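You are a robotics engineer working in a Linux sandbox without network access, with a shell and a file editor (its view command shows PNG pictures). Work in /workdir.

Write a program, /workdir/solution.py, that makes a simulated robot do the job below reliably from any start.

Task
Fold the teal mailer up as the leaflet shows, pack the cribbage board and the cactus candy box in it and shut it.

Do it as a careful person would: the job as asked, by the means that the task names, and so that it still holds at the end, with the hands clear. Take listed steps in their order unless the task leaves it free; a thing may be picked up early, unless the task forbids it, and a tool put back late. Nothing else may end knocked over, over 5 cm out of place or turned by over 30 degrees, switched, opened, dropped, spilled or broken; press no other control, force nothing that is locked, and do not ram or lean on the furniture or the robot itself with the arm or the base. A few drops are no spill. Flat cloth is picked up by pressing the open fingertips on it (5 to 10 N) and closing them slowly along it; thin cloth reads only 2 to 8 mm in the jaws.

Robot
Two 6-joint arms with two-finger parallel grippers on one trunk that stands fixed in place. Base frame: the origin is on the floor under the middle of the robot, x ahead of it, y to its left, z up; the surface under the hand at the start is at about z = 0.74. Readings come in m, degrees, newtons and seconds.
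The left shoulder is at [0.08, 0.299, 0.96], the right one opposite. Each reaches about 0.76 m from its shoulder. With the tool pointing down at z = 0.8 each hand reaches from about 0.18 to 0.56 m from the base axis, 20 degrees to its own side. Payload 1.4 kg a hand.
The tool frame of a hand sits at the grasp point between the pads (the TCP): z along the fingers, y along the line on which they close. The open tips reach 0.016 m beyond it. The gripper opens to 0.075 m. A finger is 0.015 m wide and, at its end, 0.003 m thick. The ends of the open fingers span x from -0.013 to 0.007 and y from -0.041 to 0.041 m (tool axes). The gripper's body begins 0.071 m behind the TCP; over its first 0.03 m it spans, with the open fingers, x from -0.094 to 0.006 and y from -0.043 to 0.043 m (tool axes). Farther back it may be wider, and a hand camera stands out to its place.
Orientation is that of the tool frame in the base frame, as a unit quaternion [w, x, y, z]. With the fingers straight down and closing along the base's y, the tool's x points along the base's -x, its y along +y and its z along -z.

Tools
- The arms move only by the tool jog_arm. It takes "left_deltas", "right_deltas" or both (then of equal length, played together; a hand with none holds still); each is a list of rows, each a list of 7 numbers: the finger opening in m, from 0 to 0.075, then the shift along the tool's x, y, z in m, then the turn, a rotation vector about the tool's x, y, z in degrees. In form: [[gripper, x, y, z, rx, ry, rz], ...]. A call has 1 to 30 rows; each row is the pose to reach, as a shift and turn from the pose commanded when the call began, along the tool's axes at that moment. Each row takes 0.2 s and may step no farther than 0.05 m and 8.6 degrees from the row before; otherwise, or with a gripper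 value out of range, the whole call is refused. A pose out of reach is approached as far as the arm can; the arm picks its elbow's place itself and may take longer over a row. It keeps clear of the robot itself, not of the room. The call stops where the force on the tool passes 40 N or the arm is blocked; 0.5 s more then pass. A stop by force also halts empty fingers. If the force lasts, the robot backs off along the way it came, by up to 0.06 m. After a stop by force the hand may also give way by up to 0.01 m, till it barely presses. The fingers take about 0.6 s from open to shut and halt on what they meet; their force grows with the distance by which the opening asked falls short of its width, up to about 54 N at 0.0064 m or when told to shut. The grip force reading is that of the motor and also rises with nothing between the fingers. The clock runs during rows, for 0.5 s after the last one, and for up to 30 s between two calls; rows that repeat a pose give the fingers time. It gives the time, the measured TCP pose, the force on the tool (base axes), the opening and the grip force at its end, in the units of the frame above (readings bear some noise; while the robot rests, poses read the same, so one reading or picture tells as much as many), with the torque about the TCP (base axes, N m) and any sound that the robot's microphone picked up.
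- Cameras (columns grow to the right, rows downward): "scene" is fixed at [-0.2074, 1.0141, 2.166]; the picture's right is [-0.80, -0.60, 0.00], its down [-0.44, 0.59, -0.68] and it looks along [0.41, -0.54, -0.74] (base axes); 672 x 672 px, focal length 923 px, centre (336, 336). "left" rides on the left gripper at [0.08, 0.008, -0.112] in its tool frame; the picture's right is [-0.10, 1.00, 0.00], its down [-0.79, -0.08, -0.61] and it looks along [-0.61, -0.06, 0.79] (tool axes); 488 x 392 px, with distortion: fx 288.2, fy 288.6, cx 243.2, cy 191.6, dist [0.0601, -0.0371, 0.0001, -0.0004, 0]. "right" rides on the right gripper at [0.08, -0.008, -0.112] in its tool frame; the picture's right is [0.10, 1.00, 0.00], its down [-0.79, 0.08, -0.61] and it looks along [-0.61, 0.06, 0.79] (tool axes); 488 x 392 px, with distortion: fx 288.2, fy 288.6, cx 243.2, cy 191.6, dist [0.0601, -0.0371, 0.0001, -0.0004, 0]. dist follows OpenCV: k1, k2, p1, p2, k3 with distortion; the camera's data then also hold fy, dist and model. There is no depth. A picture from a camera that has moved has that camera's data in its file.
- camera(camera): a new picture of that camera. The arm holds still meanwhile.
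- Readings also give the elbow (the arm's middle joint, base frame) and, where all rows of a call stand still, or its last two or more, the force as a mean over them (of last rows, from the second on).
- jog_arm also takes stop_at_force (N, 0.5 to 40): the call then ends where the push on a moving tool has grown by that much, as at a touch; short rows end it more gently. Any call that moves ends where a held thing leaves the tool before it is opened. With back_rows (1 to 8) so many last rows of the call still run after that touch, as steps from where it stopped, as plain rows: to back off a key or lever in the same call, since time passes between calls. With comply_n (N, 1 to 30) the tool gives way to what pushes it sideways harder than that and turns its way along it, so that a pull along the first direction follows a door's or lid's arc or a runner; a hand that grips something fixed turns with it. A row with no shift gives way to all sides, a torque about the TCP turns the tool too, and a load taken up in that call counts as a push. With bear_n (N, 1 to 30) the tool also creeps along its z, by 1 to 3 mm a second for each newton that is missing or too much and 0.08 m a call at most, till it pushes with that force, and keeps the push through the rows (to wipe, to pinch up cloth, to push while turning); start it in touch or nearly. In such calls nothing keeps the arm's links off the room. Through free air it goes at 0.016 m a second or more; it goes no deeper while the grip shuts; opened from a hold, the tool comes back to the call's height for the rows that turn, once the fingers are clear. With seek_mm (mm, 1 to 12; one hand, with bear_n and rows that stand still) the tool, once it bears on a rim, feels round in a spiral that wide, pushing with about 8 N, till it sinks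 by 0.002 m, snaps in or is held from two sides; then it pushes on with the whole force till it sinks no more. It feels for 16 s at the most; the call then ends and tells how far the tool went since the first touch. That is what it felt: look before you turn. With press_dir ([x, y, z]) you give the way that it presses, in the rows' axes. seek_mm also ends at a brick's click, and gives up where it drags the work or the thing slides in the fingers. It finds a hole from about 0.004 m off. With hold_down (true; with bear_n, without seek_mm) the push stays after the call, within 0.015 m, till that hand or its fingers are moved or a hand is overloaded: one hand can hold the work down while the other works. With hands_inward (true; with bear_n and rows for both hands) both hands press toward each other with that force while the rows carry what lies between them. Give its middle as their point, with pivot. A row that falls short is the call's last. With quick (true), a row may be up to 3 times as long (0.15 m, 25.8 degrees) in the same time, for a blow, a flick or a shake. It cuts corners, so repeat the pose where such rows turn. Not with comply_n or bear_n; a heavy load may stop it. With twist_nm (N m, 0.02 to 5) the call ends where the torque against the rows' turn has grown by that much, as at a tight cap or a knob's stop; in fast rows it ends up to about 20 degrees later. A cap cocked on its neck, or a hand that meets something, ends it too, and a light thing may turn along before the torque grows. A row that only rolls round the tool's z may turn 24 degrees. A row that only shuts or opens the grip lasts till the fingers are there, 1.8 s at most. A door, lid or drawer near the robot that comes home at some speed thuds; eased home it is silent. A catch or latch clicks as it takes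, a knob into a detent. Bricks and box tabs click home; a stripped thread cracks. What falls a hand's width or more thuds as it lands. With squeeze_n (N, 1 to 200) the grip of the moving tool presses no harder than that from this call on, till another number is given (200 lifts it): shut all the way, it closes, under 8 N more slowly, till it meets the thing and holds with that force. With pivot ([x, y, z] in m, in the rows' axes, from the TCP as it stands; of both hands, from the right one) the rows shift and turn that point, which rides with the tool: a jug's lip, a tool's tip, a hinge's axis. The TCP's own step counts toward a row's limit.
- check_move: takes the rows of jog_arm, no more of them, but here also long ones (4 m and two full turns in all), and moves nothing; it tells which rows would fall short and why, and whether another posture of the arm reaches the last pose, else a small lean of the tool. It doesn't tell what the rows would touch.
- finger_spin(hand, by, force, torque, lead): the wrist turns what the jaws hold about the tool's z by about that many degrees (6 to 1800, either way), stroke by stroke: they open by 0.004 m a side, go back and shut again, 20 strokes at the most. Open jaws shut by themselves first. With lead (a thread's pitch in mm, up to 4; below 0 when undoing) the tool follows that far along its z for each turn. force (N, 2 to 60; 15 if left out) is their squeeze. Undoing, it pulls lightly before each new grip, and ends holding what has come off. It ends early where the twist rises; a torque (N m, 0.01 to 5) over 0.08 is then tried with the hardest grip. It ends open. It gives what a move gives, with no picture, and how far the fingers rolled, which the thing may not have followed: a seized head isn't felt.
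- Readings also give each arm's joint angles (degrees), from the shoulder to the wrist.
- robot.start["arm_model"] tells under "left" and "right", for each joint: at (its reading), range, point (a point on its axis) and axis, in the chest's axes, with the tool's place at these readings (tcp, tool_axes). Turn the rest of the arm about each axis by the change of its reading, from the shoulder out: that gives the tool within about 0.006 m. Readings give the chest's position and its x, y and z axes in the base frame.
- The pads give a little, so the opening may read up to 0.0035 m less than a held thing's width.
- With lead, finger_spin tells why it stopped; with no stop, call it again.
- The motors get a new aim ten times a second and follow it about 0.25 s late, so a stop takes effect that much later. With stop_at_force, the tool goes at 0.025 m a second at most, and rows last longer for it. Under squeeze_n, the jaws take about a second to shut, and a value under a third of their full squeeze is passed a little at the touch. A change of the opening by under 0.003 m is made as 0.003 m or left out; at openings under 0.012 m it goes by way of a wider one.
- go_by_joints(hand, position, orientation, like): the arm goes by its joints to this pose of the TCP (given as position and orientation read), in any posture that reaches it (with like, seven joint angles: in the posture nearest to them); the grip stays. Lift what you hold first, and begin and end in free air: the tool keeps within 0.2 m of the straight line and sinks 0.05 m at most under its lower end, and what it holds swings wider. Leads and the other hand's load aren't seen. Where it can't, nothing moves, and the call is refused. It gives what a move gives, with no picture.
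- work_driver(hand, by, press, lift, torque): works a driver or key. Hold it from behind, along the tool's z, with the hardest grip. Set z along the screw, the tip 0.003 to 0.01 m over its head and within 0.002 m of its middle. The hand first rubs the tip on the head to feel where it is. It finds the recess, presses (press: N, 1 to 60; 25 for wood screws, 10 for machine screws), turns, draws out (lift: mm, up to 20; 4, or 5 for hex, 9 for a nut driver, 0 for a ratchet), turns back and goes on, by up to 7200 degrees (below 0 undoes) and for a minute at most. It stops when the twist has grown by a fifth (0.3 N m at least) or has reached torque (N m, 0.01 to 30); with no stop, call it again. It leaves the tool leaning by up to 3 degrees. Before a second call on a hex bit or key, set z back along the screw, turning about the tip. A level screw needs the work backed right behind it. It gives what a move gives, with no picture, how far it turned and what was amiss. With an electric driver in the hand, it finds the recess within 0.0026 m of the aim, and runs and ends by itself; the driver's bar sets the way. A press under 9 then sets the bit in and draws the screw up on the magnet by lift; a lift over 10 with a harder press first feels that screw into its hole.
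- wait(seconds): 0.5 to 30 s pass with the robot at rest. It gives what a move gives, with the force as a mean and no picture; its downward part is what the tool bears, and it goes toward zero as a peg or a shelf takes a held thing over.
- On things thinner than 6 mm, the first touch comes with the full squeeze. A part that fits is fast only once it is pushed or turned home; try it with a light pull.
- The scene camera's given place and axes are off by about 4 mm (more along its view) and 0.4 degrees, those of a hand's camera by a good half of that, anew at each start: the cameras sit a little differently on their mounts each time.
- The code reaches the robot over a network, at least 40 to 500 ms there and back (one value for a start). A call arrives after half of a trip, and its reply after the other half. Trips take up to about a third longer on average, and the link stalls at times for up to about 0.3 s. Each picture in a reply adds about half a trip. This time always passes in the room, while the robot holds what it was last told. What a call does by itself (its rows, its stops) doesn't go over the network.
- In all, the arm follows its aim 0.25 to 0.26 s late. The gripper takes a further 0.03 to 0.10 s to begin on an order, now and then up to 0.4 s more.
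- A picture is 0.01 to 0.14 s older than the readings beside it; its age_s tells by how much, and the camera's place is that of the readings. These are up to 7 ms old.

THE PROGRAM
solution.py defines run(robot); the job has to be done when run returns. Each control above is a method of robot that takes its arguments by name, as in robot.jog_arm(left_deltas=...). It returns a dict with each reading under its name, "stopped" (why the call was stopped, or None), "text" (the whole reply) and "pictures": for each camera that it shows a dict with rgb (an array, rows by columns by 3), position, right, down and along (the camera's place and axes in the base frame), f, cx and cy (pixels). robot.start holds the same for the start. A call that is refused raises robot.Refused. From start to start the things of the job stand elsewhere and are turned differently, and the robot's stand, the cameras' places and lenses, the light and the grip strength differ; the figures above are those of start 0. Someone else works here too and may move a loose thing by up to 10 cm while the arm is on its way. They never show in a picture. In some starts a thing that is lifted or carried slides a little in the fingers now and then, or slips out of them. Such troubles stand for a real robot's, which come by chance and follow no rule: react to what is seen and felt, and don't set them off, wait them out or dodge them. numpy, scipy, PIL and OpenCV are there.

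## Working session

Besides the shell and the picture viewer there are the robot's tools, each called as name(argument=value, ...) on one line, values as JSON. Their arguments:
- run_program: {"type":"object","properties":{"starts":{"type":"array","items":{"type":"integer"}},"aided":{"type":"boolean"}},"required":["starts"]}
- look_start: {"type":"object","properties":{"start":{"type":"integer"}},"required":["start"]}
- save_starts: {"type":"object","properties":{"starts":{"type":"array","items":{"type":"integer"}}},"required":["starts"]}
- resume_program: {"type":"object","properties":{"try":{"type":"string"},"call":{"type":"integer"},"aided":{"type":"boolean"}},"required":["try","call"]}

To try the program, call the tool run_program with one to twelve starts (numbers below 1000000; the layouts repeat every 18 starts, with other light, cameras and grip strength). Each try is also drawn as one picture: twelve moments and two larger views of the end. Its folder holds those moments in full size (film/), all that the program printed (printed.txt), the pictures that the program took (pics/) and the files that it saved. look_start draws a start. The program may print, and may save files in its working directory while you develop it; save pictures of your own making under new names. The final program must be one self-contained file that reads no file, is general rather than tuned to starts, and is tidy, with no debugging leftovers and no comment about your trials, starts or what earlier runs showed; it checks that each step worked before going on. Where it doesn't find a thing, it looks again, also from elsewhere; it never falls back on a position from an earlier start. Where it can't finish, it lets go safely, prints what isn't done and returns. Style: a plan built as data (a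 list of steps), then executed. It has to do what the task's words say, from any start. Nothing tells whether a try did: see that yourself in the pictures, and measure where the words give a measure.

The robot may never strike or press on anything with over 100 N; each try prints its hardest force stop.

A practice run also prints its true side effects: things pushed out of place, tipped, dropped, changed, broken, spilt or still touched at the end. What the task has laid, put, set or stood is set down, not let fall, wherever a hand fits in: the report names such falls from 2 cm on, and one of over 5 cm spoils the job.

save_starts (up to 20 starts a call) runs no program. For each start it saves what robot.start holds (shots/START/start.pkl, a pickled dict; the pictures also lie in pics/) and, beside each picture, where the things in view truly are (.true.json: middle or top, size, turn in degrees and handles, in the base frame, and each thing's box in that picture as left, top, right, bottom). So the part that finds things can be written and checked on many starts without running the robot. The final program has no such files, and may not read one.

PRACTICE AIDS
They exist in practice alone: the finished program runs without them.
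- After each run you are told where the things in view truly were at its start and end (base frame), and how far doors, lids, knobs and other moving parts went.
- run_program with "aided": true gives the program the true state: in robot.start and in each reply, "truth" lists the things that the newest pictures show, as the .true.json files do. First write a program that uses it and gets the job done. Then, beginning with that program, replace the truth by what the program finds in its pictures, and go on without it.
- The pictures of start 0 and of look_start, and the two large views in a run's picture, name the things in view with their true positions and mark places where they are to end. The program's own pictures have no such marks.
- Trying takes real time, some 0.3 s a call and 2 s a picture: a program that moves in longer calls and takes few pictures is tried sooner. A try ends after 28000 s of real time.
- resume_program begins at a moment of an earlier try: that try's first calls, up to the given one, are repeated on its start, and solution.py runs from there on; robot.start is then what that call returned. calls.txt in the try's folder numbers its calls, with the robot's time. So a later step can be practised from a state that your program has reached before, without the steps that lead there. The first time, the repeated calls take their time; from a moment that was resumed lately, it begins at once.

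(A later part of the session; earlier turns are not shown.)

```bash
cd /workdir; sed -n 30,208p src/p4.py
```

```text
def survey(job):
    """Finds the mailer, the table's edges, the leaflet's stand and the items."""
    first = [job.view(hand) for hand in (None, job.left, job.right)]
    job.find_mailer(first, anywhere=True)

    def search(views):
        if len(views) < 6 or not (job.take_in(*views) or job.find_mailer(views, anywhere=True)):
            return False
        views = first + views
        cameras = [job.estimate.camera(view) for view in views]
        job.room.measure(views, cameras)
        for view, camera in zip(views, cameras):
            view.table = job.room.table_in(view, camera)
        return all([job.find_item(item, views) for item in job.items.values()])

    if look_around(job, search, (job.left, job.right)):
        job.done.add('survey')


def seek(job, item):
    """Finds an item that is no longer where it was."""
    hands = job.hands[item.side], job.hands[-item.side]
    if not job.find_item(item, [job.view(hand) for hand in (*hands, None)]):
        if not look_around(job, lambda views: job.find_item(item, views), hands):
            raise Trouble(f'the {item.name} is not to be seen')


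# ---------------------------------------------------------------------------------------------------- moving the items

UPRIGHT = (0, 0), (-8, 0), (8, 0)
SLANTED = *UPRIGHT, (0, -8), (0, 8), (0, -14), (0, 14), (-16, 0), (16, 0), (-24, 0), (24, 0), (33, 0), (42, 0)


def best_grasp(job, item, leans):
    """The strain and the pose, in the item's frame, of the best way to take it across its width."""
    hand, results = job.hands[item.side], []
    for heading in (0, 180):
        for along, across in leans:
            point = max(along - 20, 0), 0, 3 + abs(along) / 8 + abs(across) / 2
            pose = lying(0, 0, heading, 0) @ put(point, aim(0, along, across))
            stages = [[(hand, drawn_back(pose, back), NO_FORCE)] for back in (0, 40, 85)]
            results.append((job.strain(item.pose, stages) + (along / 60) ** 2 + (across / 25) ** 2, pose))
    return min(results, key=lambda result: result[0])


def approach(job, item, choose):
    """Brings a hand near the pose that `choose` gives in the item's frame and makes sure that the item is there."""
    for _ in range(4):
        hand, pose, before = job.hands[item.side], choose(), item.pose
        hand.travel(drawn_back(pose, 85), 75, before)
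        if not job.find_item(item, [job.view(hand)], item.floor):
            seek(job, item)
        elif (apart(before, item.pose) < (25, 15)).all():
            return hand, pose
    raise Trouble(f'the {item.name} is not where it seemed to be')


def check_held(hand, item):
    if abs(hand.opening - item.size[1]) > 5:
        hand.load = None
        hand.go(gap=item.size[1] + 9)
        hand.go(drawn_back(hand.goal(), 70))
        seek(hand.job, item)
        raise Trouble(f'the {item.name} is not in the hand')


def pick_up(job, item, choose):
    """Takes an item; returns the hand and its pose in the item's frame."""
    hand, grasp = approach(job, item, choose)
    hand.go([drawn_back(grasp, 45), drawn_back(grasp, 25)], base=item.pose)
    hand.go(grasp, base=item.pose, speed=10, learn=False)
    hand.go(gap=item.size[1] - 10, hold=4)
    check_held(hand, item)
    hand.load = item, grasp
    hand.go(shift(35 * Z) @ grasp, base=item.pose, speed=15)
    check_held(hand, item)
    return hand, grasp


def set_down(hand, pose):
    """Lowers the item in the hand to that pose in the room and lets go."""
    item, grasp = hand.load
    hand.go(shift(12 * Z) @ pose @ grasp, base=ROOM, speed=20)
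    check_held(hand, item)
    hand.go(shift(-2 * Z) @ pose @ grasp, base=ROOM, speed=5, learn=False)
    hand.go(gap=item.size[1] + 9, hold=3)
    item.place, item.floor, hand.load = place_of(pose), pose[2, 3], None
    hand.go(drawn_back(pose @ grasp, 85), base=ROOM)


def pull_in(job, item):
    """Draws an item that lies too far off to be grasped nearer, with a fingertip on its top."""
    def choose():
        hand = job.hands[item.side]
        inward = unit(apply(inv(item.pose), hand.arm.points[0]) * (1, 1, 0))
        spot = np.r_[np.clip(inward[:2] * (150, 8), (-35, -8), (35, 8)), item.size[2]]
        camera = np.degrees(np.arctan2(inward[1], inward[0]))
        aims = [aim(camera + way, *lean * inward[:2]) for lean in (30, 38, 45, 52, 57) for way in (-90, 90)]
        return min((touch(spot, each, -Z) for each in aims),
                   key=lambda pose: job.strain(item.pose, [[(hand, pose, -6 * Z)]]) + .3 * pose[2, 2])

    hand, pose = approach(job, item, choose)
    pose = item.pose @ pose
    way = unit((np.array([380, -430 * hand.side, 0]) - pose[:3, 3]) * (1, 1, 0))
    hand.contact = np.zeros(3)
    hand.go(shift(15 * Z) @ pose, 0, base=ROOM, hold=3)
    hand.go(pose, force=-6 * Z, base=ROOM, speed=5)
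    hand.go([pose, shift(150 * way) @ pose], force=3 * way - 6 * Z, base=ROOM, speed=12)
    hand.go(force=-3 * Z, base=ROOM, hold=0)
    hand.go(shift(60 * Z) @ hand.at(), force=NO_FORCE, base=ROOM)
    item.place[:2] += 150 * way[:2]
    seek(job, item)


def parking_place(job, item, hand, grasp):
    """A free place beside the room that the mailer needs, where a hand can set an item down with that grasp."""
    room, rim = job.room, block(*np.outer(item.size[:2] + (0, 40), (-.5, 0, .5)), [0])
    blank = apply(job.box, np.insert(OUTLINE[::2, 1:3], 2, 0, 1))
    others = [other for other in job.items.values() if other is not item]

    def crowding(place):
        points = apply(lying(*place), rim)
        margins = [points[:, 0].min() - room.front, room.left - points[:, 1].max(), points[:, 1].min() - room.right,
                   abs(points[:, 1]).min() - ASIDE + 20, room.stand_distance(points).min() - 60,
                   cdist(points, blank).min(), *(other.distance(points).min() for other in others)]
        return shortfall(np.array(margins) / 25) + norm((place - (340, -410 * hand.side, 0)) / (400, 400, 200)) ** 2

    def cost(option):
        place, pose = option
        stages = [[(hand, drawn_back(grasp, back), NO_FORCE)] for back in (0, 85)]
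        return crowding(place) + job.strain(pose, stages) + apart(pose, item.pose)[1] / 1000

    places = sorted(block(range(300, 490, 30), -hand.side * np.arange(370, 520, 20), (0, -30, 30)), key=crowding)
    return min(((place, lying(*place + heading * Z)) for place in places[:30] for heading in (0, 180)), key=cost)[1]


def is_aside(job, item):
    if item.packed or item.place is None:
        return item.packed
    return abs(apply(item.pose, item.shape[0])[:, 1]).min() > ASIDE and best_grasp(job, item, UPRIGHT)[0] < .3


def put_aside(job, item):
    if best_grasp(job, item, SLANTED)[0] > 1.5:
        return pull_in(job, item)
    hand, grasp = pick_up(job, item, lambda: best_grasp(job, item, SLANTED)[1])
    target = parking_place(job, item, hand, grasp)
    hand.travel(shift(35 * Z) @ grasp, base=target)
    set_down(hand, target)
    if not job.find_item(item, [job.view(hand)]):
        seek(job, item)


def pack(job, item):
    """Lays an item in the middle of the mailer, on what is in it already."""
    release(job)
    if best_grasp(job, item, UPRIGHT)[0] > 1:
        return put_aside(job, item)
    floor = CARD + sum(other.size[2] for other in job.items.values() if other.packed)
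    hand, grasp = pick_up(job, item, lambda: best_grasp(job, item, UPRIGHT)[1])
    tilt = frame(turn(X, 9), (0, 3, floor + item.size[1] / 2 * np.sin(rad(9))))
    inside = min((tilt @ lying(0, 0, heading, 0) for heading in (0, 180)),
                 key=lambda pose: -hand.side * (pose @ grasp)[0, 0])
    hand.travel(shift((hand.side * 205, -35, 35 - floor)) @ inside @ grasp)
    hand.go([shift((hand.side * x, -35, z - floor)) @ inside @ grasp for x, z in ((195, 85), (160, 100))])
    check_held(hand, item)
    hand.look()
    hand.go(shift((0, -13, 90 - floor)) @ inside @ grasp)
    set_down(hand, job.box @ inside)
    job.estimate.move_box(4, 2)
    view = job.view(hand)
    job.take_in(view)
    hand.go(shift((hand.side * 150, -35, 20)) @ hand.goal())
    rest(hand)
    if not job.find_item(item, [view], TABLE + floor):
        seek(job, item)
```

```bash
cd /workdir; grep -h "TROUBLE" runs/1[0-2][0-9]_start*/log.txt | cut -c1-75 | sed 's/row [0-9]*/row N/' | sort | uniq -c | sort -rn | head -20; W=260 ./lg 123_start35 695 735
```

```text
      9   TROUBLE the arm would meet the robot's body
      9   TROUBLE a move was stopped: stopped in row N (left hand): the force on th
      8   TROUBLE a move was stopped: out of reach
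      7   TROUBLE the cribbage board is not to be seen
      7   TROUBLE the candy box is not in the hand
      6   TROUBLE the right hand cannot reach
      4   TROUBLE the cribbage board is not in the hand
      4   TROUBLE joint 6 at its end (1 is at the shoulder)
      4   TROUBLE a move was stopped: stopped in row N (right hand): the held thin
      4   TROUBLE a move was stopped: stopped in row N (left hand): the held thing 
      3   TROUBLE a move was stopped: stopped in row N (left hand): the force on t
      2   TROUBLE the mailer is not where it was
      2   TROUBLE the left hand cannot reach
      2   TROUBLE a move was stopped: stopped in row N (right hand): the held thing
      1   TROUBLE the cribbage board is not where it seemed to be
      1   TROUBLE a move was stopped: stopped in row N (left hand): the held thing
695 rest |l[-280 -50 189] e[1 1 0] F[1 0 0] 
== pack the cribbage board | call 695 t=964 real=718 cpu=87 chk=118 | box[350 31 -88] err[-7 1 1] fr=90 ba=89 li=2(-0) lt=88(95) li=91(85) rt=87(92) ri=91(87) rw=2(-1)
697 approach |l[-401 126 89] e[0 1 2] F[1 -1 0] g74.2/0 
698 ITEM cribb 1v [459 438 -98] err[-12 4 0]
700 pick_up |l[-405 123 28] e[-2 -1 0] F[0 -1 0] g74.2/0 
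702 pick_up |l[-405 123 2] e[-2 -1 -1] F[-1 0 1] g74.2/0 
704 pick_up |l[-405 121 2] e[-2 -2 -1] F[0 -1 2] g41.3/55 
  ! {'stopped': 'stopped in row 4 (left hand): the held thing left the tool; the commanded pose is now the measured one', 'stopped in row 4 (left hand)': 'the held thing left the tool; the commanded pose is now the measured one'}
706 pick_up |l[-405 122 37] e[0 0 0] F[1 -2 -1] top42 g31.7/0 
TROUBLE a move was stopped: stopped in row 4 (left hand): the held thing left the tool; the commanded pose is now the measured one
#   a move was stopped: stopped in row 4 (left hand): the held thing left the tool; the commanded pose is now the measured one
708 clear_hands |l[-406 123 38] e[-1 1 1] F[0 0 0] top41 g31.7/0 
710 check_held |l[-406 123 38] e[-1 1 1] F[0 0 -1] g50.5/0 
712 check_held |l[-405 121 103] e[0 -1 -4] F[0 -1 0] g50.5/0 
715 ITEM cribb 3v [454 438 -97] err[-12 3 0]
#   the cribbage board is not in the hand
717 clear_hands |l[-405 122 102] e[0 0 -1] F[0 1 1] g50.5/0 
719 clear_hands |l[-404 120 100] e[0 -1 -4] F[0 1 0] g74.6/0 
721 clear_hands |l[-406 121 171] e[-1 0 -2] F[-1 0 0] g74.6/0 
723 clear_hands |r[339 -70 194] e[1 1 1] F[-1 -1 -1] g29.4/0 
725 rest |l[-279 -49 191] e[2 1 2] F[-1 1 0] g74.6/0 
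727 rest |r[339 -71 189] e[1 1 -2] F[-1 0 0] g29.4/0 
730 LOOK lrs 354/404 l[-1 0 1] r[1 3 0] box[349 31 -88] err[-8 1 1] fr=89 ba=89 lt=88(95) li=91(85) rt=87(92) ri=91(87)
  inspect  354/404 |  354/404 |  355/404 |  354/404
== pack the cribbage board | call 730 t=999 real=737 cpu=90 chk=120 | box[349 31 -88] err[-8 1 1] fr=89 ba=89 lt=88(95) li=91(85) rt=87(92) ri=91(87)
732 approach |l[-404 117 87] e[0 1 -1] F[0 -2 1] g74.6/0 
733 ITEM cribb 1v [453 442 -97] err[-13 7 0]
735 pick_up |l[-410 116 26] e[-1 0 -2] F[0 1 0] g74.6/0 
```

```bash
cd /workdir; grep -A1 "held thing left" runs/1[0-2][0-9]_start*/log.txt | grep -v "held thing\|^--" | grep -v clear_hands | cut -c1-170; echo; grep -B4 -A3 "not where it was" runs/1[0-2][0-9]_start*/log.txt | grep -v "#" | cut -c1-230 | head -24; echo; grep -B3 "TROUBLE the .* is not in the hand" runs/11[5-9]_start*/log.txt runs/12*_start*/log.txt | grep ITEM | cut -c1-200
```

```text
runs/100_start11/log.txt-  257 roll_side:1920 |r[81 -0 23] e[-1 3 3] F[-0 1 0] g17.4/7 rt=76 ri=94
runs/100_start11/log.txt-  259 roll_side:1920 |r[83 -1 22] e[-1 2 2] F[1 0 2] g12.3/5 rt=70 ri=106
runs/100_start11/log.txt-  261 roll_side:1921 |r[84 -2 22] e[0 1 2] F[1 1 1] g9.2/5 ri=110
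runs/100_start11/log.txt-  346 roll_side:1920 |l[-81 -5 19] e[0 -2 -1] F[1 1 -0] g17.9/0 lfe=90 lt=70 li=107
runs/100_start11/log.txt-  349 roll_side:1921 |l[-83 -6 20] e[1 -3 0] F[0 1 -0] g10.1/4 
runs/100_start11/log.txt-  351 roll_side:1922 |l[-84 -4 17] e[1 -1 5] F[-2 -5 5] g8.7/46 lt=81 li=99
runs/104_start11/log.txt-  502 shut_lid:2078 |l[-9 -32 80] e[1 -2 -5] F[1 1 0] g28.6/1 li=66 fl=109
runs/106_start0/log.txt-  86 roll_up:1645 |l[-27 -40 -3] e[-3 0 -3] F[2 -2 16] g55.4/6 fr=63
runs/106_start0/log.txt-  88 roll_up:1648 |l[-28 -44 2] e[-3 -5 0] F[-2 -1 4] g54.4/2 fr=42
runs/106_start0/log.txt-  266 roll_side:1945 |r[80 -1 21] e[-1 2 1] F[-2 1 -0] g17.3/4 rfe=90 rt=76 ri=95
runs/106_start0/log.txt-  268 roll_side:1945 |r[82 -2 21] e[-2 1 1] F[1 1 1] g11.8/3 rt=70 ri=107
runs/106_start0/log.txt-  271 roll_side:1946 |r[83 -3 20] e[-1 -0 0] F[-1 1 -0] g10.2/3 
runs/106_start0/log.txt-  274 roll_side:1947 |r[82 -5 14] e[-3 -2 2] F[3 -1 2] g9.6/1 rt=78 ri=102
runs/106_start0/log.txt-  356 roll_side:1945 |l[-82 -0 22] e[-0 3 2] F[1 1 -1] g16.6/2 lt=75 li=97
runs/106_start0/log.txt-  358 roll_side:1945 |l[-83 -0 22] e[1 3 2] F[-0 2 1] g12.8/7 lt=70 li=106
runs/106_start0/log.txt-  360 roll_side:1946 |l[-85 -3 21] e[-1 0 1] F[-1 -1 -1] g13.1/0 
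runs/106_start0/log.txt-    ! {'heard': 'click'}
runs/106_start1/log.txt-  67 roll_up:1648 |l[-25 -44 2] e[-1 -4 0] F[0 -1 9] g56.1/0 fr=24
runs/106_start1/log.txt-  79 roll_up:1645 |l[-25 -41 -2] e[0 -1 -2] F[-1 -5 18] g54.6/8 fr=64
runs/106_start1/log.txt-  258 roll_side:1945 |r[82 -2 21] e[1 1 1] F[-1 1 2] g17.3/5 M[374 46 -92 0] rt=74 ri=96
runs/106_start1/log.txt-  260 roll_side:1945 |r[84 -2 20] e[0 1 0] F[1 -0 1] g14.1/1 rt=70 ri=106
runs/106_start1/log.txt-  342 roll_side:1945 |l[-79 -2 22] e[3 1 2] F[1 1 -0] g18.3/1 lt=77 li=92
runs/106_start1/log.txt-  346 roll_side:1946 |l[-82 -3 21] e[2 -0 1] F[-1 0 0] g10.0/4 
runs/106_start1/log.txt-  349 roll_side:1947 |l[-82 -2 16] e[2 1 4] F[-2 -1 4] g9.5/2 lt=81 li=99
runs/106_start2/log.txt-  261 roll_side:1945 |r[82 -2 20] e[0 1 0] F[-0 1 -0] g17.8/6 rt=75 ri=95
runs/106_start2/log.txt-  263 roll_side:1945 |r[84 -2 21] e[0 1 1] F[-1 1 0] g11.1/2 rt=70 ri=108
runs/106_start2/log.txt-  269 roll_side:1946 |r[87 -5 18] e[3 -2 -2] F[0 -0 1] g8.9/22 M[361 48 -94 0] 
runs/106_start2/log.txt-  386 roll_side:1945 |l[-80 -2 22] e[2 1 2] F[1 -0 0] g18.6/0 lt=70 li=109
runs/106_start2/log.txt-  391 roll_side:1947 |l[-81 -2 15] e[3 1 3] F[-1 -2 3] g9.5/3 lt=81 li=99
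runs/106_start3/log.txt-  140 roll_up:1645 |l[-30 -36 -5] e[-5 4 -5] F[2 -3 16] g54.5/4 M[400 104 -63 0] fr=64
runs/106_start3/log.txt-  296 roll_side:1945 |r[80 -2 21] e[-1 1 1] F[-1 1 -1] g17.8/4 M[351 55 -97 1] lbe=7 rfe=89 rt=77 ri=93
runs/106_start3/log.txt-  300 roll_side:1947 |r[83 0 16] e[-1 3 4] F[2 0 1] g9.6/1 rt=76 ri=104
runs/106_start3/log.txt-  380 roll_side:1945 |l[-82 -5 20] e[-0 -2 0] F[0 1 -1] g18.5/0 lt=70 li=109
runs/106_start3/log.txt-    ! {'heard': 'click'}
runs/106_start5/log.txt-  136 roll_up:1648 |l[-25 -40 -0] e[0 -4 -2] F[1 -1 8] g53.4/2 fr=48
runs/106_start5/log.txt-  290 roll_side:1945 |r[81 -1 22] e[-0 2 2] F[-1 2 0] g17.2/4 M[356 53 -97 0] rfe=90 rt=76 ri=95
runs/106_start5/log.txt-  292 roll_side:1945 |r[83 -2 21] e[-1 1 1] F[-1 1 2] g11.7/2 rt=70 ri=107
runs/106_start5/log.txt-  294 roll_side:1946 |r[84 -4 20] e[-0 -1 0] F[0 -0 2] g9.0/19 ri=110
runs/106_start5/log.txt-  376 roll_side:1945 |l[-84 -2 20] e[0 1 0] F[1 1 -2] g12.1/4 lt=70 li=107
runs/106_start5/log.txt-  378 roll_side:1946 |l[-84 -4 21] e[0 -1 1] F[-2 0 -2] g9.0/22 li=110
runs/108_start1/log.txt-  521 fold_flap_under:2108 |l[-10 4 141] e[-0 0 5] F[-1 -1 3] g28.3/1 M[375 41 -93 0] li=11 fl=131
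runs/110_start10/log.txt-  28 pick_up:1327 |l[134 333 40] e[0 0 0] F[-0 -1 -0] g32.3/0 
runs/110_start4/log.txt-  152 roll_up:1661 |l[-30 -44 1] e[-5 -3 1] F[-0 -4 20] g54.8/4 M[376 65 -71 0] fr=52
runs/110_start4/log.txt-  458 roll_side:1968 |r[84 -2 21] e[0 1 1] F[-2 0 2] g9.0/7 ri=111
runs/110_start4/log.txt-  597 roll_side:1967 |l[-83 -4 19] e[-1 -1 -1] F[-0 1 -2] g16.5/4 lt=74 li=98
runs/110_start4/log.txt-  601 roll_side:1967 |l[-84 -4 19] e[-0 -1 -1] F[0 1 -3] g12.0/2 lt=70 li=107
runs/110_start4/log.txt-  605 roll_side:1968 |l[-86 -5 19] e[-2 -2 -1] F[1 1 -2] g9.2/7 li=110
runs/110_start4/log.txt-  849 fold_flap_under:2115 |l[-11 8 144] e[-1 4 8] F[-0 -1 5] g26.5/3 fl=123
runs/110_start6/log.txt-  293 roll_up:1664 |l[-25 -43 1] e[-0 -4 -1] F[-2 -2 6] g54.2/3 fr=45
runs/110_start6/log.txt-  573 roll_side:1967 |r[84 -1 21] e[2 2 1] F[-0 1 1] g18.4/1 M[364 49 -97 0] lbe=8 rt=73 ri=98
runs/110_start6/log.txt-  579 roll_side:1968 |r[88 -3 19] e[4 -0 -1] F[0 -0 -0] g9.4/1 rt=73
runs/110_start6/log.txt-  720 roll_side:1967 |l[-81 -2 20] e[1 1 0] F[1 1 -0] g16.3/6 lt=74 li=98
runs/110_start6/log.txt-  724 roll_side:1967 |l[-82 -2 21] e[2 1 1] F[-0 1 -1] g12.2/4 lt=70 li=106
runs/110_start6/log.txt-  728 roll_side:1968 |l[-84 -2 21] e[0 1 1] F[1 0 -2] g9.2/4 li=110
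runs/110_start7/log.txt-  136 roll_up:1664 |l[-25 -44 3] e[-0 -4 1] F[0 -2 9] g55.9/1 fr=29
runs/110_start7/log.txt-  160 roll_up:1664 |l[-24 -42 2] e[1 -4 1] F[1 1 9] g52.8/3 fr=47
runs/110_start7/log.txt-  440 roll_side:1967 |r[78 1 22] e[-3 4 2] F[-1 1 0] g16.3/6 lbe=8 rfe=90 rbe=89 rt=75 ri=96
runs/110_start7/log.txt-  444 roll_side:1967 |r[82 -2 21] e[-2 1 1] F[-2 1 -0] g13.0/1 rt=70 ri=107
runs/110_start7/log.txt-  448 roll_side:1968 |r[83 -3 20] e[-1 -0 -0] F[-3 2 -1] g8.9/18 ri=111
runs/110_start7/log.txt-  587 roll_side:1967 |l[-82 -3 19] e[-1 -0 -1] F[-1 1 -2] g16.8/8 lt=74 li=97
runs/110_start7/log.txt-  591 roll_side:1967 |l[-85 -4 20] e[-1 -1 -0] F[-1 3 -2] g11.5/4 lt=69 li=108
runs/110_start7/log.txt-  599 roll_side:1968 |l[-86 -4 19] e[-2 -1 -1] F[-2 3 -3] g8.9/18 li=111
runs/110_start7/log.txt-  640 roll_side:1968 |l[-85 -3 20] e[-1 -0 -0] F[-1 -1 -1] g8.9/22 li=110
runs/110_start8/log.txt-  158 roll_up:1664 |l[-23 -42 2] e[2 -2 1] F[1 1 7] g52.3/2 fr=49
runs/110_start8/log.txt-  451 roll_side:1967 |r[79 -1 22] e[-2 2 2] F[-2 0 0] g18.2/2 lbe=7 rt=77 ri=93
runs/110_start8/log.txt-  594 roll_side:1967 |l[-81 -2 20] e[0 1 -0] F[1 1 -3] g16.5/5 lt=75 li=97
runs/110_start8/log.txt-  598 roll_side:1967 |l[-85 -5 19] e[-1 -2 -1] F[0 -0 -0] g14.2/0 lt=70 li=108
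runs/110_start8/log.txt-  604 roll_side:1968 |l[-85 -6 19] e[-1 -3 -1] F[1 0 -1] g12.7/0 
runs/110_start8/log.txt-  608 roll_side:1969 |l[-84 -6 19] e[1 -3 7] F[-2 -4 8] g8.5/50 lt=67 li=113
runs/110_start9/log.txt-  434 roll_side:1967 |r[82 -0 22] e[0 3 2] F[0 1 -0] g18.2/0 rfe=89 rt=75 ri=95
runs/110_start9/log.txt-  444 roll_side:1968 |r[87 -6 19] e[3 -3 -1] F[-0 1 -1] g9.5/1 M[366 52 -94 0] rt=73
runs/110_start9/log.txt-  585 roll_side:1967 |l[-83 -4 21] e[1 -1 1] F[0 1 -0] g13.8/0 lt=70 li=108
runs/111_start10/log.txt-  197 roll_up:1665 |l[-25 -43 1] e[0 -5 -1] F[-0 0 9] g54.4/2 fr=46
runs/111_start10/log.txt-  461 roll_side:1968 |r[78 1 22] e[-4 4 2] F[-0 0 1] g17.3/6 rt=77 ri=93
runs/111_start10/log.txt-  465 roll_side:1968 |r[82 -2 21] e[-2 1 1] F[-1 0 1] g12.8/0 rt=70 ri=108
runs/111_start10/log.txt-  469 roll_side:1969 |r[82 -2 21] e[-2 1 1] F[-1 -0 1] g10.2/2 
runs/111_start10/log.txt-  610 roll_side:1968 |l[-83 -3 20] e[1 -0 0] F[1 2 -3] g12.2/4 lt=70 li=107
runs/111_start10/log.txt-  614 roll_side:1969 |l[-84 -3 20] e[-0 -0 0] F[0 1 -2] g9.3/6 li=110
runs/111_start11/log.txt-  198 roll_up:1665 |l[-26 -44 3] e[-1 -4 1] F[-1 -2 5] g55.7/0 M[395 61 -66 0] fr=24
runs/111_start11/log.txt-  484 roll_side:1968 |r[83 -2 22] e[2 1 2] F[0 1 -1] g18.5/0 rt=70 ri=109
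runs/111_start11/log.txt-  490 roll_side:1969 |r[86 -4 21] e[2 -1 1] F[0 1 -1] g9.5/5 
runs/111_start11/log.txt-  629 roll_side:1968 |l[-81 -4 20] e[0 -1 0] F[1 1 -1] g17.9/1 lfe=89 lt=77 li=94
runs/111_start11/log.txt-  637 roll_side:1969 |l[-85 -4 21] e[-1 -1 1] F[0 -0 1] g9.0/24 
runs/111_start12/log.txt-  115 roll_up:1665 |l[-22 -45 2] e[3 -5 0] F[1 -1 6] g56.7/0 fr=18
runs/111_start12/log.txt-  159 roll_up:1662 |l[-27 -38 -2] e[-2 2 -2] F[-1 -3 19] g51.8/10 M[392 66 -67 0] fr=70
runs/111_start12/log.txt-  456 roll_side:1968 |r[81 -0 21] e[-0 3 1] F[-1 1 2] g16.7/7 lbe=7 rt=74 ri=97
runs/111_start12/log.txt-  460 roll_side:1968 |r[83 -1 21] e[-1 2 1] F[-0 1 0] g11.2/3 rt=69 ri=108
runs/111_start12/log.txt-  464 roll_side:1969 |r[84 -1 20] e[0 2 1] F[-1 1 0] g9.3/6 rfe=90
runs/111_start12/log.txt-  605 roll_side:1968 |l[-80 2 22] e[1 5 2] F[0 1 -1] g18.0/4 lt=78 li=92
runs/111_start12/log.txt-  609 roll_side:1968 |l[-83 1 23] e[1 4 3] F[1 2 -1] g11.8/3 lt=70 li=107
runs/111_start12/log.txt-  613 roll_side:1969 |l[-84 -5 20] e[-0 -2 -0] F[1 1 1] g10.2/4 
runs/111_start12/log.txt-  619 roll_side:1970 |l[-85 -4 13] e[-1 -1 2] F[-1 -1 2] g9.6/1 lt=82 li=98
runs/111_start12/log.txt-  669 pack:1419 |l[-266 -34 181] e[0 0 0] F[-0 0 1] g31.9/0 
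runs/111_start12/log.txt-  759 pack:1419 |r[171 -21 112] e[0 0 0] F[-1 0 -0] g45.0/0 
runs/111_start12/log.txt-  1004 fold_flap_under:2116 |l[-11 8 145] e[-1 4 9] F[-0 -0 5] g27.0/3 fl=124
runs/111_start13/log.txt-  456 roll_side:1968 |r[81 -1 21] e[-0 2 1] F[-1 1 0] g16.4/5 M[367 42 -95 0] rt=73 ri=98
runs/111_start13/log.txt-  460 roll_side:1968 |r[86 -4 19] e[2 -1 -1] F[-0 0 0] g12.6/0 M[370 40 -94 0] rt=77 ri=102
runs/111_start13/log.txt-  597 roll_side:1968 |l[-81 -5 21] e[0 -2 1] F[1 0 -1] g18.4/0 lt=72 li=101
runs/111_start13/log.txt-  601 roll_side:1968 |l[-84 -5 21] e[-0 -2 1] F[0 -0 -1] g12.2/5 lt=70 li=106
runs/111_start13/log.txt-  605 roll_side:1969 |l[-85 -5 20] e[-1 -2 0] F[0 -0 -1] g9.2/6 li=110
runs/111_start13/log.txt-  747 pack:1419 |r[438 -26 103] e[0 0 0] F[-0 -0 -0] g44.8/0 
runs/111_start14/log.txt-  440 roll_side:1968 |r[84 -1 20] e[2 2 0] F[-1 -1 -0] g18.4/0 M[368 52 -92 0] rfe=90 rt=70 ri=109
runs/111_start14/log.txt-  446 roll_side:1969 |r[85 -3 20] e[1 0 -0] F[-1 1 -1] g8.6/48 M[369 55 -94 0] 
runs/111_start14/log.txt-  585 roll_side:1968 |l[-82 -5 20] e[-1 -2 -0] F[0 1 -2] g17.8/0 lfe=90 lt=81 li=99
runs/111_start15/log.txt-  178 roll_up:1665 |l[-24 -42 1] e[1 -3 -0] F[1 -0 8] g53.5/1 fr=47
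runs/111_start15/log.txt-  444 roll_side:1968 |r[83 -1 21] e[-1 2 1] F[-2 0 0] g13.0/0 rt=70 ri=108
runs/111_start15/log.txt-  448 roll_side:1969 |r[84 -2 20] e[-0 1 -0] F[-1 -0 0] g11.8/4 
runs/111_start15/log.txt-  452 roll_side:1970 |r[83 -4 15] e[-1 -1 3] F[2 -1 3] g9.5/2 lbe=5 rt=79 ri=101
runs/111_start15/log.txt-  589 roll_side:1968 |l[-81 -5 19] e[0 -2 -1] F[-1 0 -2] g18.2/0 lt=70 li=109
runs/111_start15/log.txt-  595 roll_side:1969 |l[-83 -4 21] e[1 -1 1] F[1 1 -3] g9.2/3 
runs/111_start15/log.txt-  647 pack:1419 |l[-299 10 108] e[0 0 0] F[0 1 -0] g32.3/0 
runs/111_start15/log.txt-  737 pack:1419 |r[260 -24 153] e[0 0 0] F[-1 1 0] g45.0/0 
runs/111_start16/log.txt-  176 roll_up:1662 |l[-26 -39 -3] e[-1 1 -3] F[0 -4 19] g54.8/7 fr=62
runs/111_start16/log.txt-  442 roll_side:1968 |r[80 -3 20] e[-2 0 -0] F[-0 0 -1] g17.0/5 lbe=6 rfe=90 rt=75 ri=96
runs/111_start16/log.txt-  446 roll_side:1968 |r[83 -3 19] e[-1 0 -1] F[-1 1 -1] g11.5/2 M[372 49 -95 0] rt=70 ri=108
runs/111_start16/log.txt-  450 roll_side:1969 |r[85 -3 19] e[1 -0 -1] F[-1 1 -1] g8.9/27 
runs/111_start16/log.txt-  589 roll_side:1968 |l[-80 -4 19] e[2 -1 -1] F[-1 2 -2] g17.0/7 lt=75 li=96
runs/111_start16/log.txt-  593 roll_side:1968 |l[-84 -4 19] e[0 -1 -1] F[0 1 -2] g11.5/3 lt=70 li=107
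runs/111_start16/log.txt-  597 roll_side:1969 |l[-84 -4 20] e[-0 -1 0] F[0 -0 0] g10.0/3 
runs/111_start16/log.txt-  601 roll_side:1970 |l[-83 -3 16] e[1 -0 4] F[-1 -1 1] g9.6/1 lt=82 li=99
runs/111_start17/log.txt-  165 roll_up:1665 |l[-26 -45 2] e[-1 -4 1] F[-1 -1 7] g56.8/1 fr=30
runs/111_start17/log.txt-  451 roll_side:1968 |r[78 -0 21] e[-3 3 1] F[-2 -0 -1] g18.1/1 rt=76 ri=95
runs/111_start17/log.txt-  455 roll_side:1968 |r[82 -1 21] e[-2 2 1] F[-1 -0 -0] g11.3/3 rt=70 ri=108
runs/111_start17/log.txt-  461 roll_side:1969 |r[84 -2 21] e[-0 1 1] F[-2 1 -0] g9.0/21 M[358 49 -95 1] lbe=5 ri=111
runs/111_start17/log.txt-  600 roll_side:1968 |l[-82 -5 21] e[-0 -2 1] F[-0 1 -0] g18.3/0 lt=80 li=99
runs/111_start17/log.txt-  848 fold_flap_under:2116 |l[-11 8 145] e[-1 4 9] F[-1 -2 5] g28.1/3 fl=122
runs/111_start17/log.txt-  852 shut_lid:2130 |l[-11 -4 114] e[0 4 3] F[1 -0 3] g28.3/4 li=50 fl=126
runs/111_start17/log.txt-  856 shut_lid:2130 |l[-12 -19 88] e[-1 1 -0] F[1 0 3] g28.1/3 li=72
runs/115_start18/log.txt-  458 roll_side:1994 |r[87 -3 21] e[3 0 1] F[0 2 2] g11.8/4 rt=69 ri=108
runs/115_start18/log.txt-  644 roll_side:1994 |l[-81 -3 20] e[0 0 0] F[0 -0 -1] g18.3/0 lt=70 li=109
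runs/115_start19/log.txt-  225 roll_up:1677 |l[-25 -42 1] e[0 -4 -0] F[1 0 8] g52.4/1 fr=50
runs/115_start19/log.txt-  520 roll_side:1994 |r[86 -1 21] e[4 2 1] F[-1 0 1] g18.5/0 M[362 41 -95 1] rt=70 ri=109
runs/115_start19/log.txt-  841 roll_side:1994 |l[-79 -3 20] e[3 0 0] F[1 2 -4] g17.4/7 lt=76 li=94
runs/115_start19/log.txt-  845 roll_side:1994 |l[-83 -2 21] e[1 1 1] F[0 0 -3] g12.3/4 lt=70 li=106
runs/115_start20/log.txt-  649 roll_side:1994 |l[-81 -1 22] e[0 2 2] F[-1 1 0] g16.8/6 lfe=90 lt=74 li=96
runs/115_start20/log.txt-  653 roll_side:1994 |l[-84 -3 20] e[0 -0 0] F[0 2 -1] g12.6/0 lt=70 li=108
runs/115_start20/log.txt-  969 fold_flap_under:2153 |l[-10 8 143] e[0 3 7] F[-1 -1 4] g28.1/1 fl=130
runs/115_start20/log.txt-  975 shut_lid:2167 |l[-9 -18 84] e[1 2 3] F[0 1 4] g28.1/2 li=73 fl=136
runs/115_start21/log.txt-  228 roll_up:1674 |l[-31 -38 -7] e[-6 2 -7] F[0 -3 16] g57.3/0 M[386 94 -61 0] fr=16
runs/115_start21/log.txt-  252 roll_up:1674 |l[-25 -34 -6] e[-1 6 -6] F[1 -2 16] g54.6/0 fr=28
runs/115_start21/log.txt-  276 roll_up:1674 |l[-26 -32 -5] e[-2 8 -5] F[3 -1 15] g54.2/10 M[402 105 -62 0] fr=63
runs/115_start21/log.txt-  316 raise_front_wall:1742 |l[-26 -35 -3] e[-1 -5 -5] F[2 2 11] g35.4/2 fr=61
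runs/115_start21/log.txt-  548 roll_side:1994 |r[83 -4 21] e[-1 -1 1] F[-1 0 0] g13.9/0 M[356 50 -94 0] rt=70 ri=108
runs/115_start21/log.txt-  734 roll_side:1994 |l[-85 -4 19] e[-1 -1 -1] F[1 1 -2] g13.4/0 lfe=90 lt=80 li=99
runs/115_start21/log.txt-  974 fold_flap_under:2153 |l[-10 7 144] e[0 2 8] F[0 -0 6] g26.9/4 fl=119
runs/115_start23/log.txt-  567 roll_side:1989 |r[37 0 35] e[-2 5 1] F[0 1 2] g49.9/0 rt=88 ri=41 rw=-0
runs/115_start23/log.txt-  578 roll_side:1994 |r[84 -2 19] e[3 1 -1] F[-1 1 1] g18.2/1 M[361 52 -95 0] lbe=2 rt=72 ri=98
runs/115_start23/log.txt-  725 roll_side:1994 |l[-81 -2 20] e[1 1 0] F[-1 2 -1] g16.6/7 lt=74 li=98
runs/115_start23/log.txt-  729 roll_side:1994 |l[-83 -2 20] e[1 1 -0] F[1 2 -2] g11.2/4 lt=70 li=108
runs/115_start23/log.txt-  1043 fold_flap_under:2153 |l[-10 9 144] e[0 5 8] F[-1 -2 4] g26.6/3 fl=126
runs/115_start27/log.txt-  483 roll_side:1994 |r[80 -2 22] e[-2 1 2] F[-1 0 1] g18.5/1 rfe=89 rt=72 ri=97
runs/115_start27/log.txt-  669 roll_side:1994 |l[-79 -3 20] e[3 -0 -0] F[1 2 -3] g17.6/5 lt=77 li=94
runs/115_start27/log.txt-  673 roll_side:1994 |l[-84 -5 21] e[0 -2 1] F[2 1 -3] g11.2/4 lt=70 li=108
runs/115_start27/log.txt-  765 pack:1430 |r[205 -40 89] e[0 0 0] F[-0 0 -0] top94 g45.1/0 
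runs/115_start29/log.txt-  559 roll_side:1994 |r[81 0 22] e[-3 3 2] F[-2 2 0] g11.8/5 rt=70 ri=106
runs/115_start29/log.txt-  743 roll_side:1994 |l[-81 -2 21] e[0 1 1] F[1 0 -0] g18.5/0 lt=70 li=108
runs/115_start30/log.txt-  137 roll_up:1677 |l[-23 -41 2] e[2 -4 -0] F[1 -0 9] g52.8/2 fr=49
runs/115_start30/log.txt-  403 roll_side:1994 |r[82 0 23] e[0 3 3] F[1 1 0] g18.3/1 rt=77 ri=93
runs/115_start30/log.txt-  638 roll_side:1994 |l[-80 -1 21] e[1 2 1] F[-1 1 -2] g17.7/7 lt=76 li=94
runs/115_start30/log.txt-  642 roll_side:1994 |l[-84 -5 20] e[0 -2 -0] F[1 1 -1] g13.3/0 lt=70 li=109
runs/116_start22/log.txt-  476 roll_side:1988 |r[83 -1 23] e[2 2 3] F[-1 1 0] g18.3/0 M[364 47 -91 0] rfe=90 rt=77 ri=102
runs/116_start22/log.txt-  617 rock_side:1964 |l[-83 -3 20] e[1 -0 0] F[2 1 -3] g12.1/5 lt=70 li=107
runs/116_start22/log.txt-  621 rock_side:1965 |l[-84 -3 20] e[-0 -0 -0] F[2 1 -2] g9.2/7 li=110
runs/116_start22/log.txt-  679 pack:1423 |l[-161 -32 105] e[0 0 0] F[-1 -0 -0] top106 g32.1/0 
runs/116_start24/log.txt-  442 roll_side:1988 |r[84 1 21] e[2 4 1] F[-1 -0 -2] g17.4/4 rt=75 ri=96
runs/116_start24/log.txt-  446 rock_side:1964 |r[85 -5 20] e[1 -2 0] F[0 -0 0] g13.2/0 M[360 57 -98 0] lbe=8 rt=70 ri=106
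runs/116_start24/log.txt-  450 rock_side:1965 |r[87 -7 19] e[3 -4 -1] F[0 -1 -0] g9.2/3 ri=110
runs/116_start24/log.txt-  591 roll_side:1988 |l[-81 -1 20] e[0 2 0] F[0 1 -4] g16.8/6 lt=75 li=96
runs/116_start24/log.txt-  595 rock_side:1964 |l[-84 -5 19] e[-0 -2 -1] F[-0 -0 -1] g13.7/0 lt=70 li=108
runs/116_start24/log.txt-  603 rock_side:1966 |l[-85 -3 15] e[-0 -0 3] F[-2 -2 2] g9.5/2 lt=81 li=100
runs/116_start25/log.txt-  193 roll_up:1669 |l[-22 -41 0] e[3 -3 -1] F[2 0 6] g52.9/2 fr=49
runs/116_start25/log.txt-  457 roll_side:1988 |r[83 -1 23] e[1 2 3] F[-1 1 1] g18.5/0 rt=77 ri=102
runs/116_start25/log.txt-  596 roll_side:1988 |l[-82 -4 22] e[-1 -1 2] F[0 1 -1] g18.3/0 lt=70 li=109
runs/116_start25/log.txt-    ! {'heard': 'click'}
runs/116_start25/log.txt-  683 pack:1422 |r[234 -23 41] e[0 0 0] F[-0 1 -1] top41 g45.0/0 
runs/116_start25/log.txt-  722 put_aside:1406 |r[351 -6 40] e[0 0 0] F[-0 -1 0] top41 g45.0/0 
runs/116_start26/log.txt-  159 roll_up:1669 |l[-25 -42 1] e[-0 -3 -0] F[-0 -2 7] g53.9/2 fr=47
runs/116_start26/log.txt-  425 roll_side:1988 |r[84 -2 22] e[2 1 2] F[-0 1 -0] g18.3/1 M[358 55 -96 1] lbe=6 rfe=89 rt=73 ri=97
runs/116_start26/log.txt-  429 rock_side:1964 |r[85 -2 21] e[1 1 1] F[1 0 -0] g13.0/4 rt=69 ri=106
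runs/116_start26/log.txt-  433 rock_side:1965 |r[86 -2 22] e[2 1 2] F[0 1 0] g9.2/5 ri=111
runs/116_start26/log.txt-  578 rock_side:1965 |l[-84 -1 22] e[0 2 2] F[0 2 -2] g9.3/4 li=108
runs/116_start28/log.txt-  236 roll_up:1666 |l[-27 -38 -2] e[-2 2 -2] F[-1 -4 19] g54.8/6 M[408 82 -61 0] fr=61
runs/116_start28/log.txt-  502 roll_side:1988 |r[79 -1 21] e[-3 2 1] F[-2 1 -0] g16.2/4 lbe=6 rfe=89 rt=74 ri=97
runs/116_start28/log.txt-  506 rock_side:1964 |r[81 -2 21] e[-3 1 1] F[-1 0 0] g11.9/4 M[357 52 -95 0] rt=69 ri=107
runs/116_start28/log.txt-  510 rock_side:1965 |r[82 -2 21] e[-2 1 1] F[-0 0 -0] g9.2/7 ri=110
runs/116_start28/log.txt-  649 roll_side:1988 |l[-81 -2 22] e[0 1 2] F[-0 1 0] g18.4/1 lfe=89 lt=77 li=93
runs/116_start28/log.txt-  657 rock_side:1965 |l[-85 -4 20] e[-1 -1 -0] F[-1 1 0] g8.9/22 li=111
runs/116_start28/log.txt-  665 rock_side:1965 |l[-84 -2 16] e[-0 1 -4] F[-1 -0 0] g10.3/5 
runs/116_start28/log.txt-  671 rock_side:1966 |l[-86 -3 13] e[-1 -0 1] F[-1 -2 2] g9.7/1 lt=80 li=100
runs/116_start28/log.txt-  968 fold_flap_under:2148 |l[-11 -2 146] e[-1 -6 11] F[0 -3 7] g26.2/8 li=18
runs/116_start31/log.txt-  471 roll_up:1669 |l[-28 -43 2] e[-3 -5 1] F[1 -0 8] g53.4/4 fr=43
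runs/116_start31/log.txt-  757 roll_side:1988 |r[82 -1 21] e[1 2 1] F[0 1 0] g16.3/6 rt=74 ri=98
runs/116_start31/log.txt-  761 rock_side:1964 |r[84 -1 21] e[-0 2 1] F[-0 0 1] g12.2/4 rt=69 ri=107
runs/116_start31/log.txt-  765 rock_side:1965 |r[85 -1 20] e[1 2 0] F[1 1 2] g9.2/5 rfe=90 ri=110
runs/116_start31/log.txt-  904 roll_side:1988 |l[-82 -6 20] e[-1 -3 0] F[2 1 -0] g19.0/0 lt=73 li=99
runs/116_start31/log.txt-  908 rock_side:1964 |l[-85 -6 20] e[-1 -3 0] F[-1 0 -1] g12.6/5 lt=69 li=106
runs/116_start31/log.txt-  912 rock_side:1965 |l[-86 -4 21] e[-2 -1 1] F[0 -0 1] g10.2/4 li=109
runs/116_start31/log.txt-  924 rock_side:1966 |l[-85 -0 14] e[-0 3 1] F[-1 -1 3] g9.5/2 lt=81 li=99
runs/116_start37/log.txt-  237 roll_up:1666 |l[-25 -38 -1] e[-1 2 -1] F[-1 -4 18] g54.6/9 M[442 66 -64 0] fr=64
runs/116_start37/log.txt-  241 roll_up:1669 |l[-26 -40 2] e[-1 -3 0] F[1 -0 7] g53.3/2 fr=47
runs/116_start37/log.txt-  505 roll_side:1988 |r[79 -2 22] e[-2 1 2] F[-1 1 -1] g17.5/1 rt=74 ri=96
runs/116_start37/log.txt-  513 rock_side:1966 |r[82 -1 16] e[-3 2 4] F[1 -1 3] g9.5/2 rt=78 ri=102
runs/116_start37/log.txt-  650 roll_side:1988 |l[-82 -5 20] e[-1 -2 -0] F[1 1 -0] g18.5/0 lt=80 li=99
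runs/122_start31/log.txt-  349 roll_up:1671 |l[-30 -41 1] e[-5 -3 -1] F[2 0 10] g52.0/4 fr=48
runs/123_start32/log.txt-  257 roll_up:1668 |l[-27 -36 -0] e[-2 4 -1] F[-2 -3 19] g52.5/6 M[431 78 -61 0] fr=64
runs/123_start32/log.txt-  523 roll_side:1991 |r[78 -0 22] e[-3 3 2] F[-0 0 -0] g19.2/1 M[367 53 -94 0] lbe=5 rt=75 ri=95
runs/123_start32/log.txt-  529 rock_side:1968 |r[81 -2 21] e[-3 1 1] F[-0 1 -0] g10.2/4 
runs/123_start32/log.txt-  533 rock_side:1969 |r[81 -3 14] e[-3 0 2] F[1 -0 2] g9.6/1 rt=79 ri=101
runs/123_start32/log.txt-  670 roll_side:1991 |l[-81 -3 20] e[1 -0 0] F[-0 2 -1] g18.2/1 lt=76 li=94
runs/123_start32/log.txt-  914 shut_lid:2165 |l[-9 -17 81] e[-1 2 1] F[-0 -0 4] g28.2/3 li=73 fl=141
runs/123_start33/log.txt-  442 roll_side:1991 |r[82 -2 21] e[1 1 1] F[1 -0 -0] g18.4/0 M[358 56 -96 0] lbe=6 rt=70 ri=109
runs/123_start33/log.txt-  450 rock_side:1969 |r[84 -4 17] e[-1 -1 5] F[2 -1 3] g9.5/3 rt=78 ri=102
runs/123_start33/log.txt-  589 rock_side:1967 |l[-84 -4 21] e[0 -1 1] F[1 0 -0] g13.5/0 lt=70 li=108
runs/123_start33/log.txt-  597 rock_side:1969 |l[-83 -2 15] e[2 1 3] F[-2 -2 5] g9.5/3 lt=81 li=99
runs/123_start33/log.txt-  831 fold_flap_under:2151 |l[-9 9 143] e[1 4 7] F[-0 -1 4] g27.0/3 fl=130
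runs/123_start34/log.txt-  178 roll_up:1671 |l[-21 -43 3] e[4 -4 1] F[2 -0 9] g54.2/4 fr=43
runs/123_start34/log.txt-  216 raise_front_wall:1737 |l[-25 -35 -0] e[0 -6 -2] F[1 2 15] g37.8/2 M[397 65 -67 0] fr=58
runs/123_start34/log.txt-  220 raise_front_wall:1737 |l[-25 -29 -3] e[-0 -8 -2] F[1 0 14] g17.8/2 M[394 63 -67 0] fr=81
runs/123_start34/log.txt-  450 rock_side:1967 |r[85 -3 21] e[1 0 1] F[-1 0 -0] g12.8/0 rt=70 ri=108
runs/123_start34/log.txt-  454 rock_side:1968 |r[85 -3 20] e[1 -0 0] F[-0 0 2] g9.8/2 rt=74
runs/123_start34/log.txt-    ! {'heard': 'click'}
runs/123_start35/log.txt-  507 roll_side:1991 |r[83 0 22] e[2 3 2] F[-1 1 0] g17.5/3 M[367 54 -97 0] lbe=6 rt=76 ri=95
runs/123_start35/log.txt-  511 rock_side:1967 |r[85 -2 21] e[1 1 1] F[1 1 0] g13.5/0 rt=70 ri=106
runs/123_start35/log.txt-  654 roll_side:1991 |l[-84 -6 19] e[-2 -3 -1] F[-0 0 -1] g18.5/0 lt=81 li=99
runs/123_start35/log.txt-  706 pick_up:1335 |l[-405 122 37] e[0 0 0] F[1 -2 -1] top42 g31.7/0 
runs/123_start35/log.txt-  933 shut_lid:2165 |l[-11 -7 110] e[1 1 0] F[1 2 1] g28.4/4 li=55
runs/123_start36/log.txt-  147 roll_up:1668 |l[-28 -40 -2] e[-3 0 -3] F[-1 -5 16] g54.0/6 fr=65
runs/123_start36/log.txt-  413 roll_side:1991 |r[80 -3 20] e[-2 0 -0] F[-0 -0 -0] g16.6/5 M[365 50 -95 0] rt=74 ri=98
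runs/123_start36/log.txt-  417 rock_side:1967 |r[82 -3 20] e[-2 -0 0] F[-2 1 -0] g12.2/4 rt=69 ri=107
runs/123_start36/log.txt-  421 rock_side:1968 |r[83 -3 20] e[-1 -0 -0] F[1 -0 -1] g9.4/6 ri=110
runs/123_start36/log.txt-  560 roll_side:1991 |l[-81 -1 22] e[0 2 2] F[-1 1 0] g16.9/7 lfe=90 lt=75 li=96
runs/123_start36/log.txt-  564 rock_side:1967 |l[-84 -1 22] e[0 2 2] F[-1 2 -1] g11.9/5 lt=69 li=107
runs/123_start36/log.txt-  568 rock_side:1968 |l[-85 -1 22] e[-1 2 2] F[-0 2 0] g9.4/8 li=110
runs/123_start36/log.txt-  810 fold_flap_under:2151 |l[-10 8 145] e[0 3 9] F[-0 -2 6] g27.4/3 fl=123
runs/123_start41/log.txt-  463 roll_side:1991 |r[84 -2 21] e[2 1 1] F[-1 1 1] g17.7/2 M[354 63 -101 0] rfe=89 rt=76 ri=94
runs/123_start41/log.txt-  606 roll_side:1991 |l[-81 -4 21] e[0 -1 1] F[1 1 -0] g18.4/0 lt=80 li=99
runs/123_start45/log.txt-  414 roll_side:1987 |r[39 0 35] e[-0 5 2] F[0 0 1] g49.8/1 ri=40 rw=-0
runs/123_start45/log.txt-  423 roll_side:1991 |r[80 -2 22] e[-1 1 2] F[-1 1 2] g17.7/4 rt=77 ri=93
runs/123_start45/log.txt-  427 rock_side:1967 |r[84 -2 21] e[0 1 1] F[-1 0 0] g12.9/0 rt=70 ri=108
runs/123_start45/log.txt-  570 roll_side:1991 |l[-82 -3 22] e[-0 0 2] F[1 1 1] g18.3/0 lfe=90 lt=80 li=99
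runs/123_start47/log.txt-  542 roll_side:1991 |r[79 -1 21] e[-3 2 1] F[-2 1 0] g17.7/6 rfe=89 rt=78 ri=92
runs/123_start47/log.txt-  546 rock_side:1967 |r[81 -1 21] e[-3 2 1] F[-2 1 0] g11.3/3 rt=70 ri=108
runs/123_start47/log.txt-  550 rock_side:1968 |r[82 -2 21] e[-2 1 1] F[-1 0 -0] g9.3/3 
runs/123_start47/log.txt-  689 roll_side:1991 |l[-79 -1 22] e[3 2 2] F[-0 1 -1] g17.1/8 lt=77 li=94
runs/123_start47/log.txt-  693 rock_side:1967 |l[-84 -2 21] e[0 1 1] F[1 -0 -1] g12.8/0 lt=70 li=108
runs/123_start47/log.txt-  697 rock_side:1968 |l[-83 -3 21] e[1 -0 1] F[1 1 -1] g9.6/1 lt=74
runs/123_start47/log.txt-  933 fold_flap_under:2151 |l[-10 9 143] e[0 4 7] F[-1 -2 5] g27.3/3 fl=127

runs/110_start10/log.txt-  146 slide_blank:1503 |l[224 158 4] e[2 4 -0] F[1 -2 5] |r[-71 145 3] e[-1 -2 -1] F[1 -1 6] 
runs/110_start10/log.txt-  148 slide_blank:1509 |l[13 254 75] e[-0 1 1] F[0 -1 0] |r[-15 -41 74] e[3 0 0] F[0 -0 -1] 
runs/110_start10/log.txt-  149 LOOK l BAD 7/93 l[0 0 0] box[348 106 -34] err[-27 19 -28] 
runs/110_start10/log.txt-  151 LOOK lrs 529/554 l[2 -2 -3] r[1 1 -1] box[371 89 -6] err[-4 2 0] 
runs/110_start10/log.txt:  TROUBLE the mailer is not where it was
runs/110_start10/log.txt-  153 clear_hands:2206 |l[106 231 72] e[0 0 0] F[-1 0 0] 
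runs/110_start10/log.txt-  155 clear_hands:2215 |l[106 231 73] e[0 0 0] F[-1 -0 -1] 
runs/110_start10/log.txt-  157 clear_hands:2216 |l[98 224 140] e[-1 -1 -2] F[0 -0 -0] 
--
runs/110_start10/log.txt-  184 slide_blank:1503 |l[192 148 7] e[-1 1 -0] F[-1 0 5] |r[-5 -78 1] e[0 1 -0] F[-0 1 8] 
runs/110_start10/log.txt-  186 slide_blank:1509 |l[-41 247 77] e[1 0 -0] F[0 0 -1] |r[36 -42 70] e[1 1 -1] F[-1 0 -1] 
runs/110_start10/log.txt-  187 LOOK l BAD 8/77 l[0 0 0] box[378 63 -62] err[6 -3 -17] 
runs/110_start10/log.txt-  189 LOOK lrs 448/492 l[-1 1 -2] r[-1 -0 -1] box[368 68 -45] err[-4 2 -0] 
runs/110_start10/log.txt:  TROUBLE the mailer is not where it was

runs/115_start23/log.txt-  33 ITEM cribb 3v [431 372 -173] err[13 6 -0]
runs/116_start28/log.txt-  722 ITEM cribb 3v [251 446 -2] err[5 3 -2]
runs/123_start32/log.txt-  33 ITEM cribb 3v [702 310 100] err[38 2 0]
runs/123_start35/log.txt-  33 ITEM candy 3v [421 -135 -66] err[-7 1 1]
```

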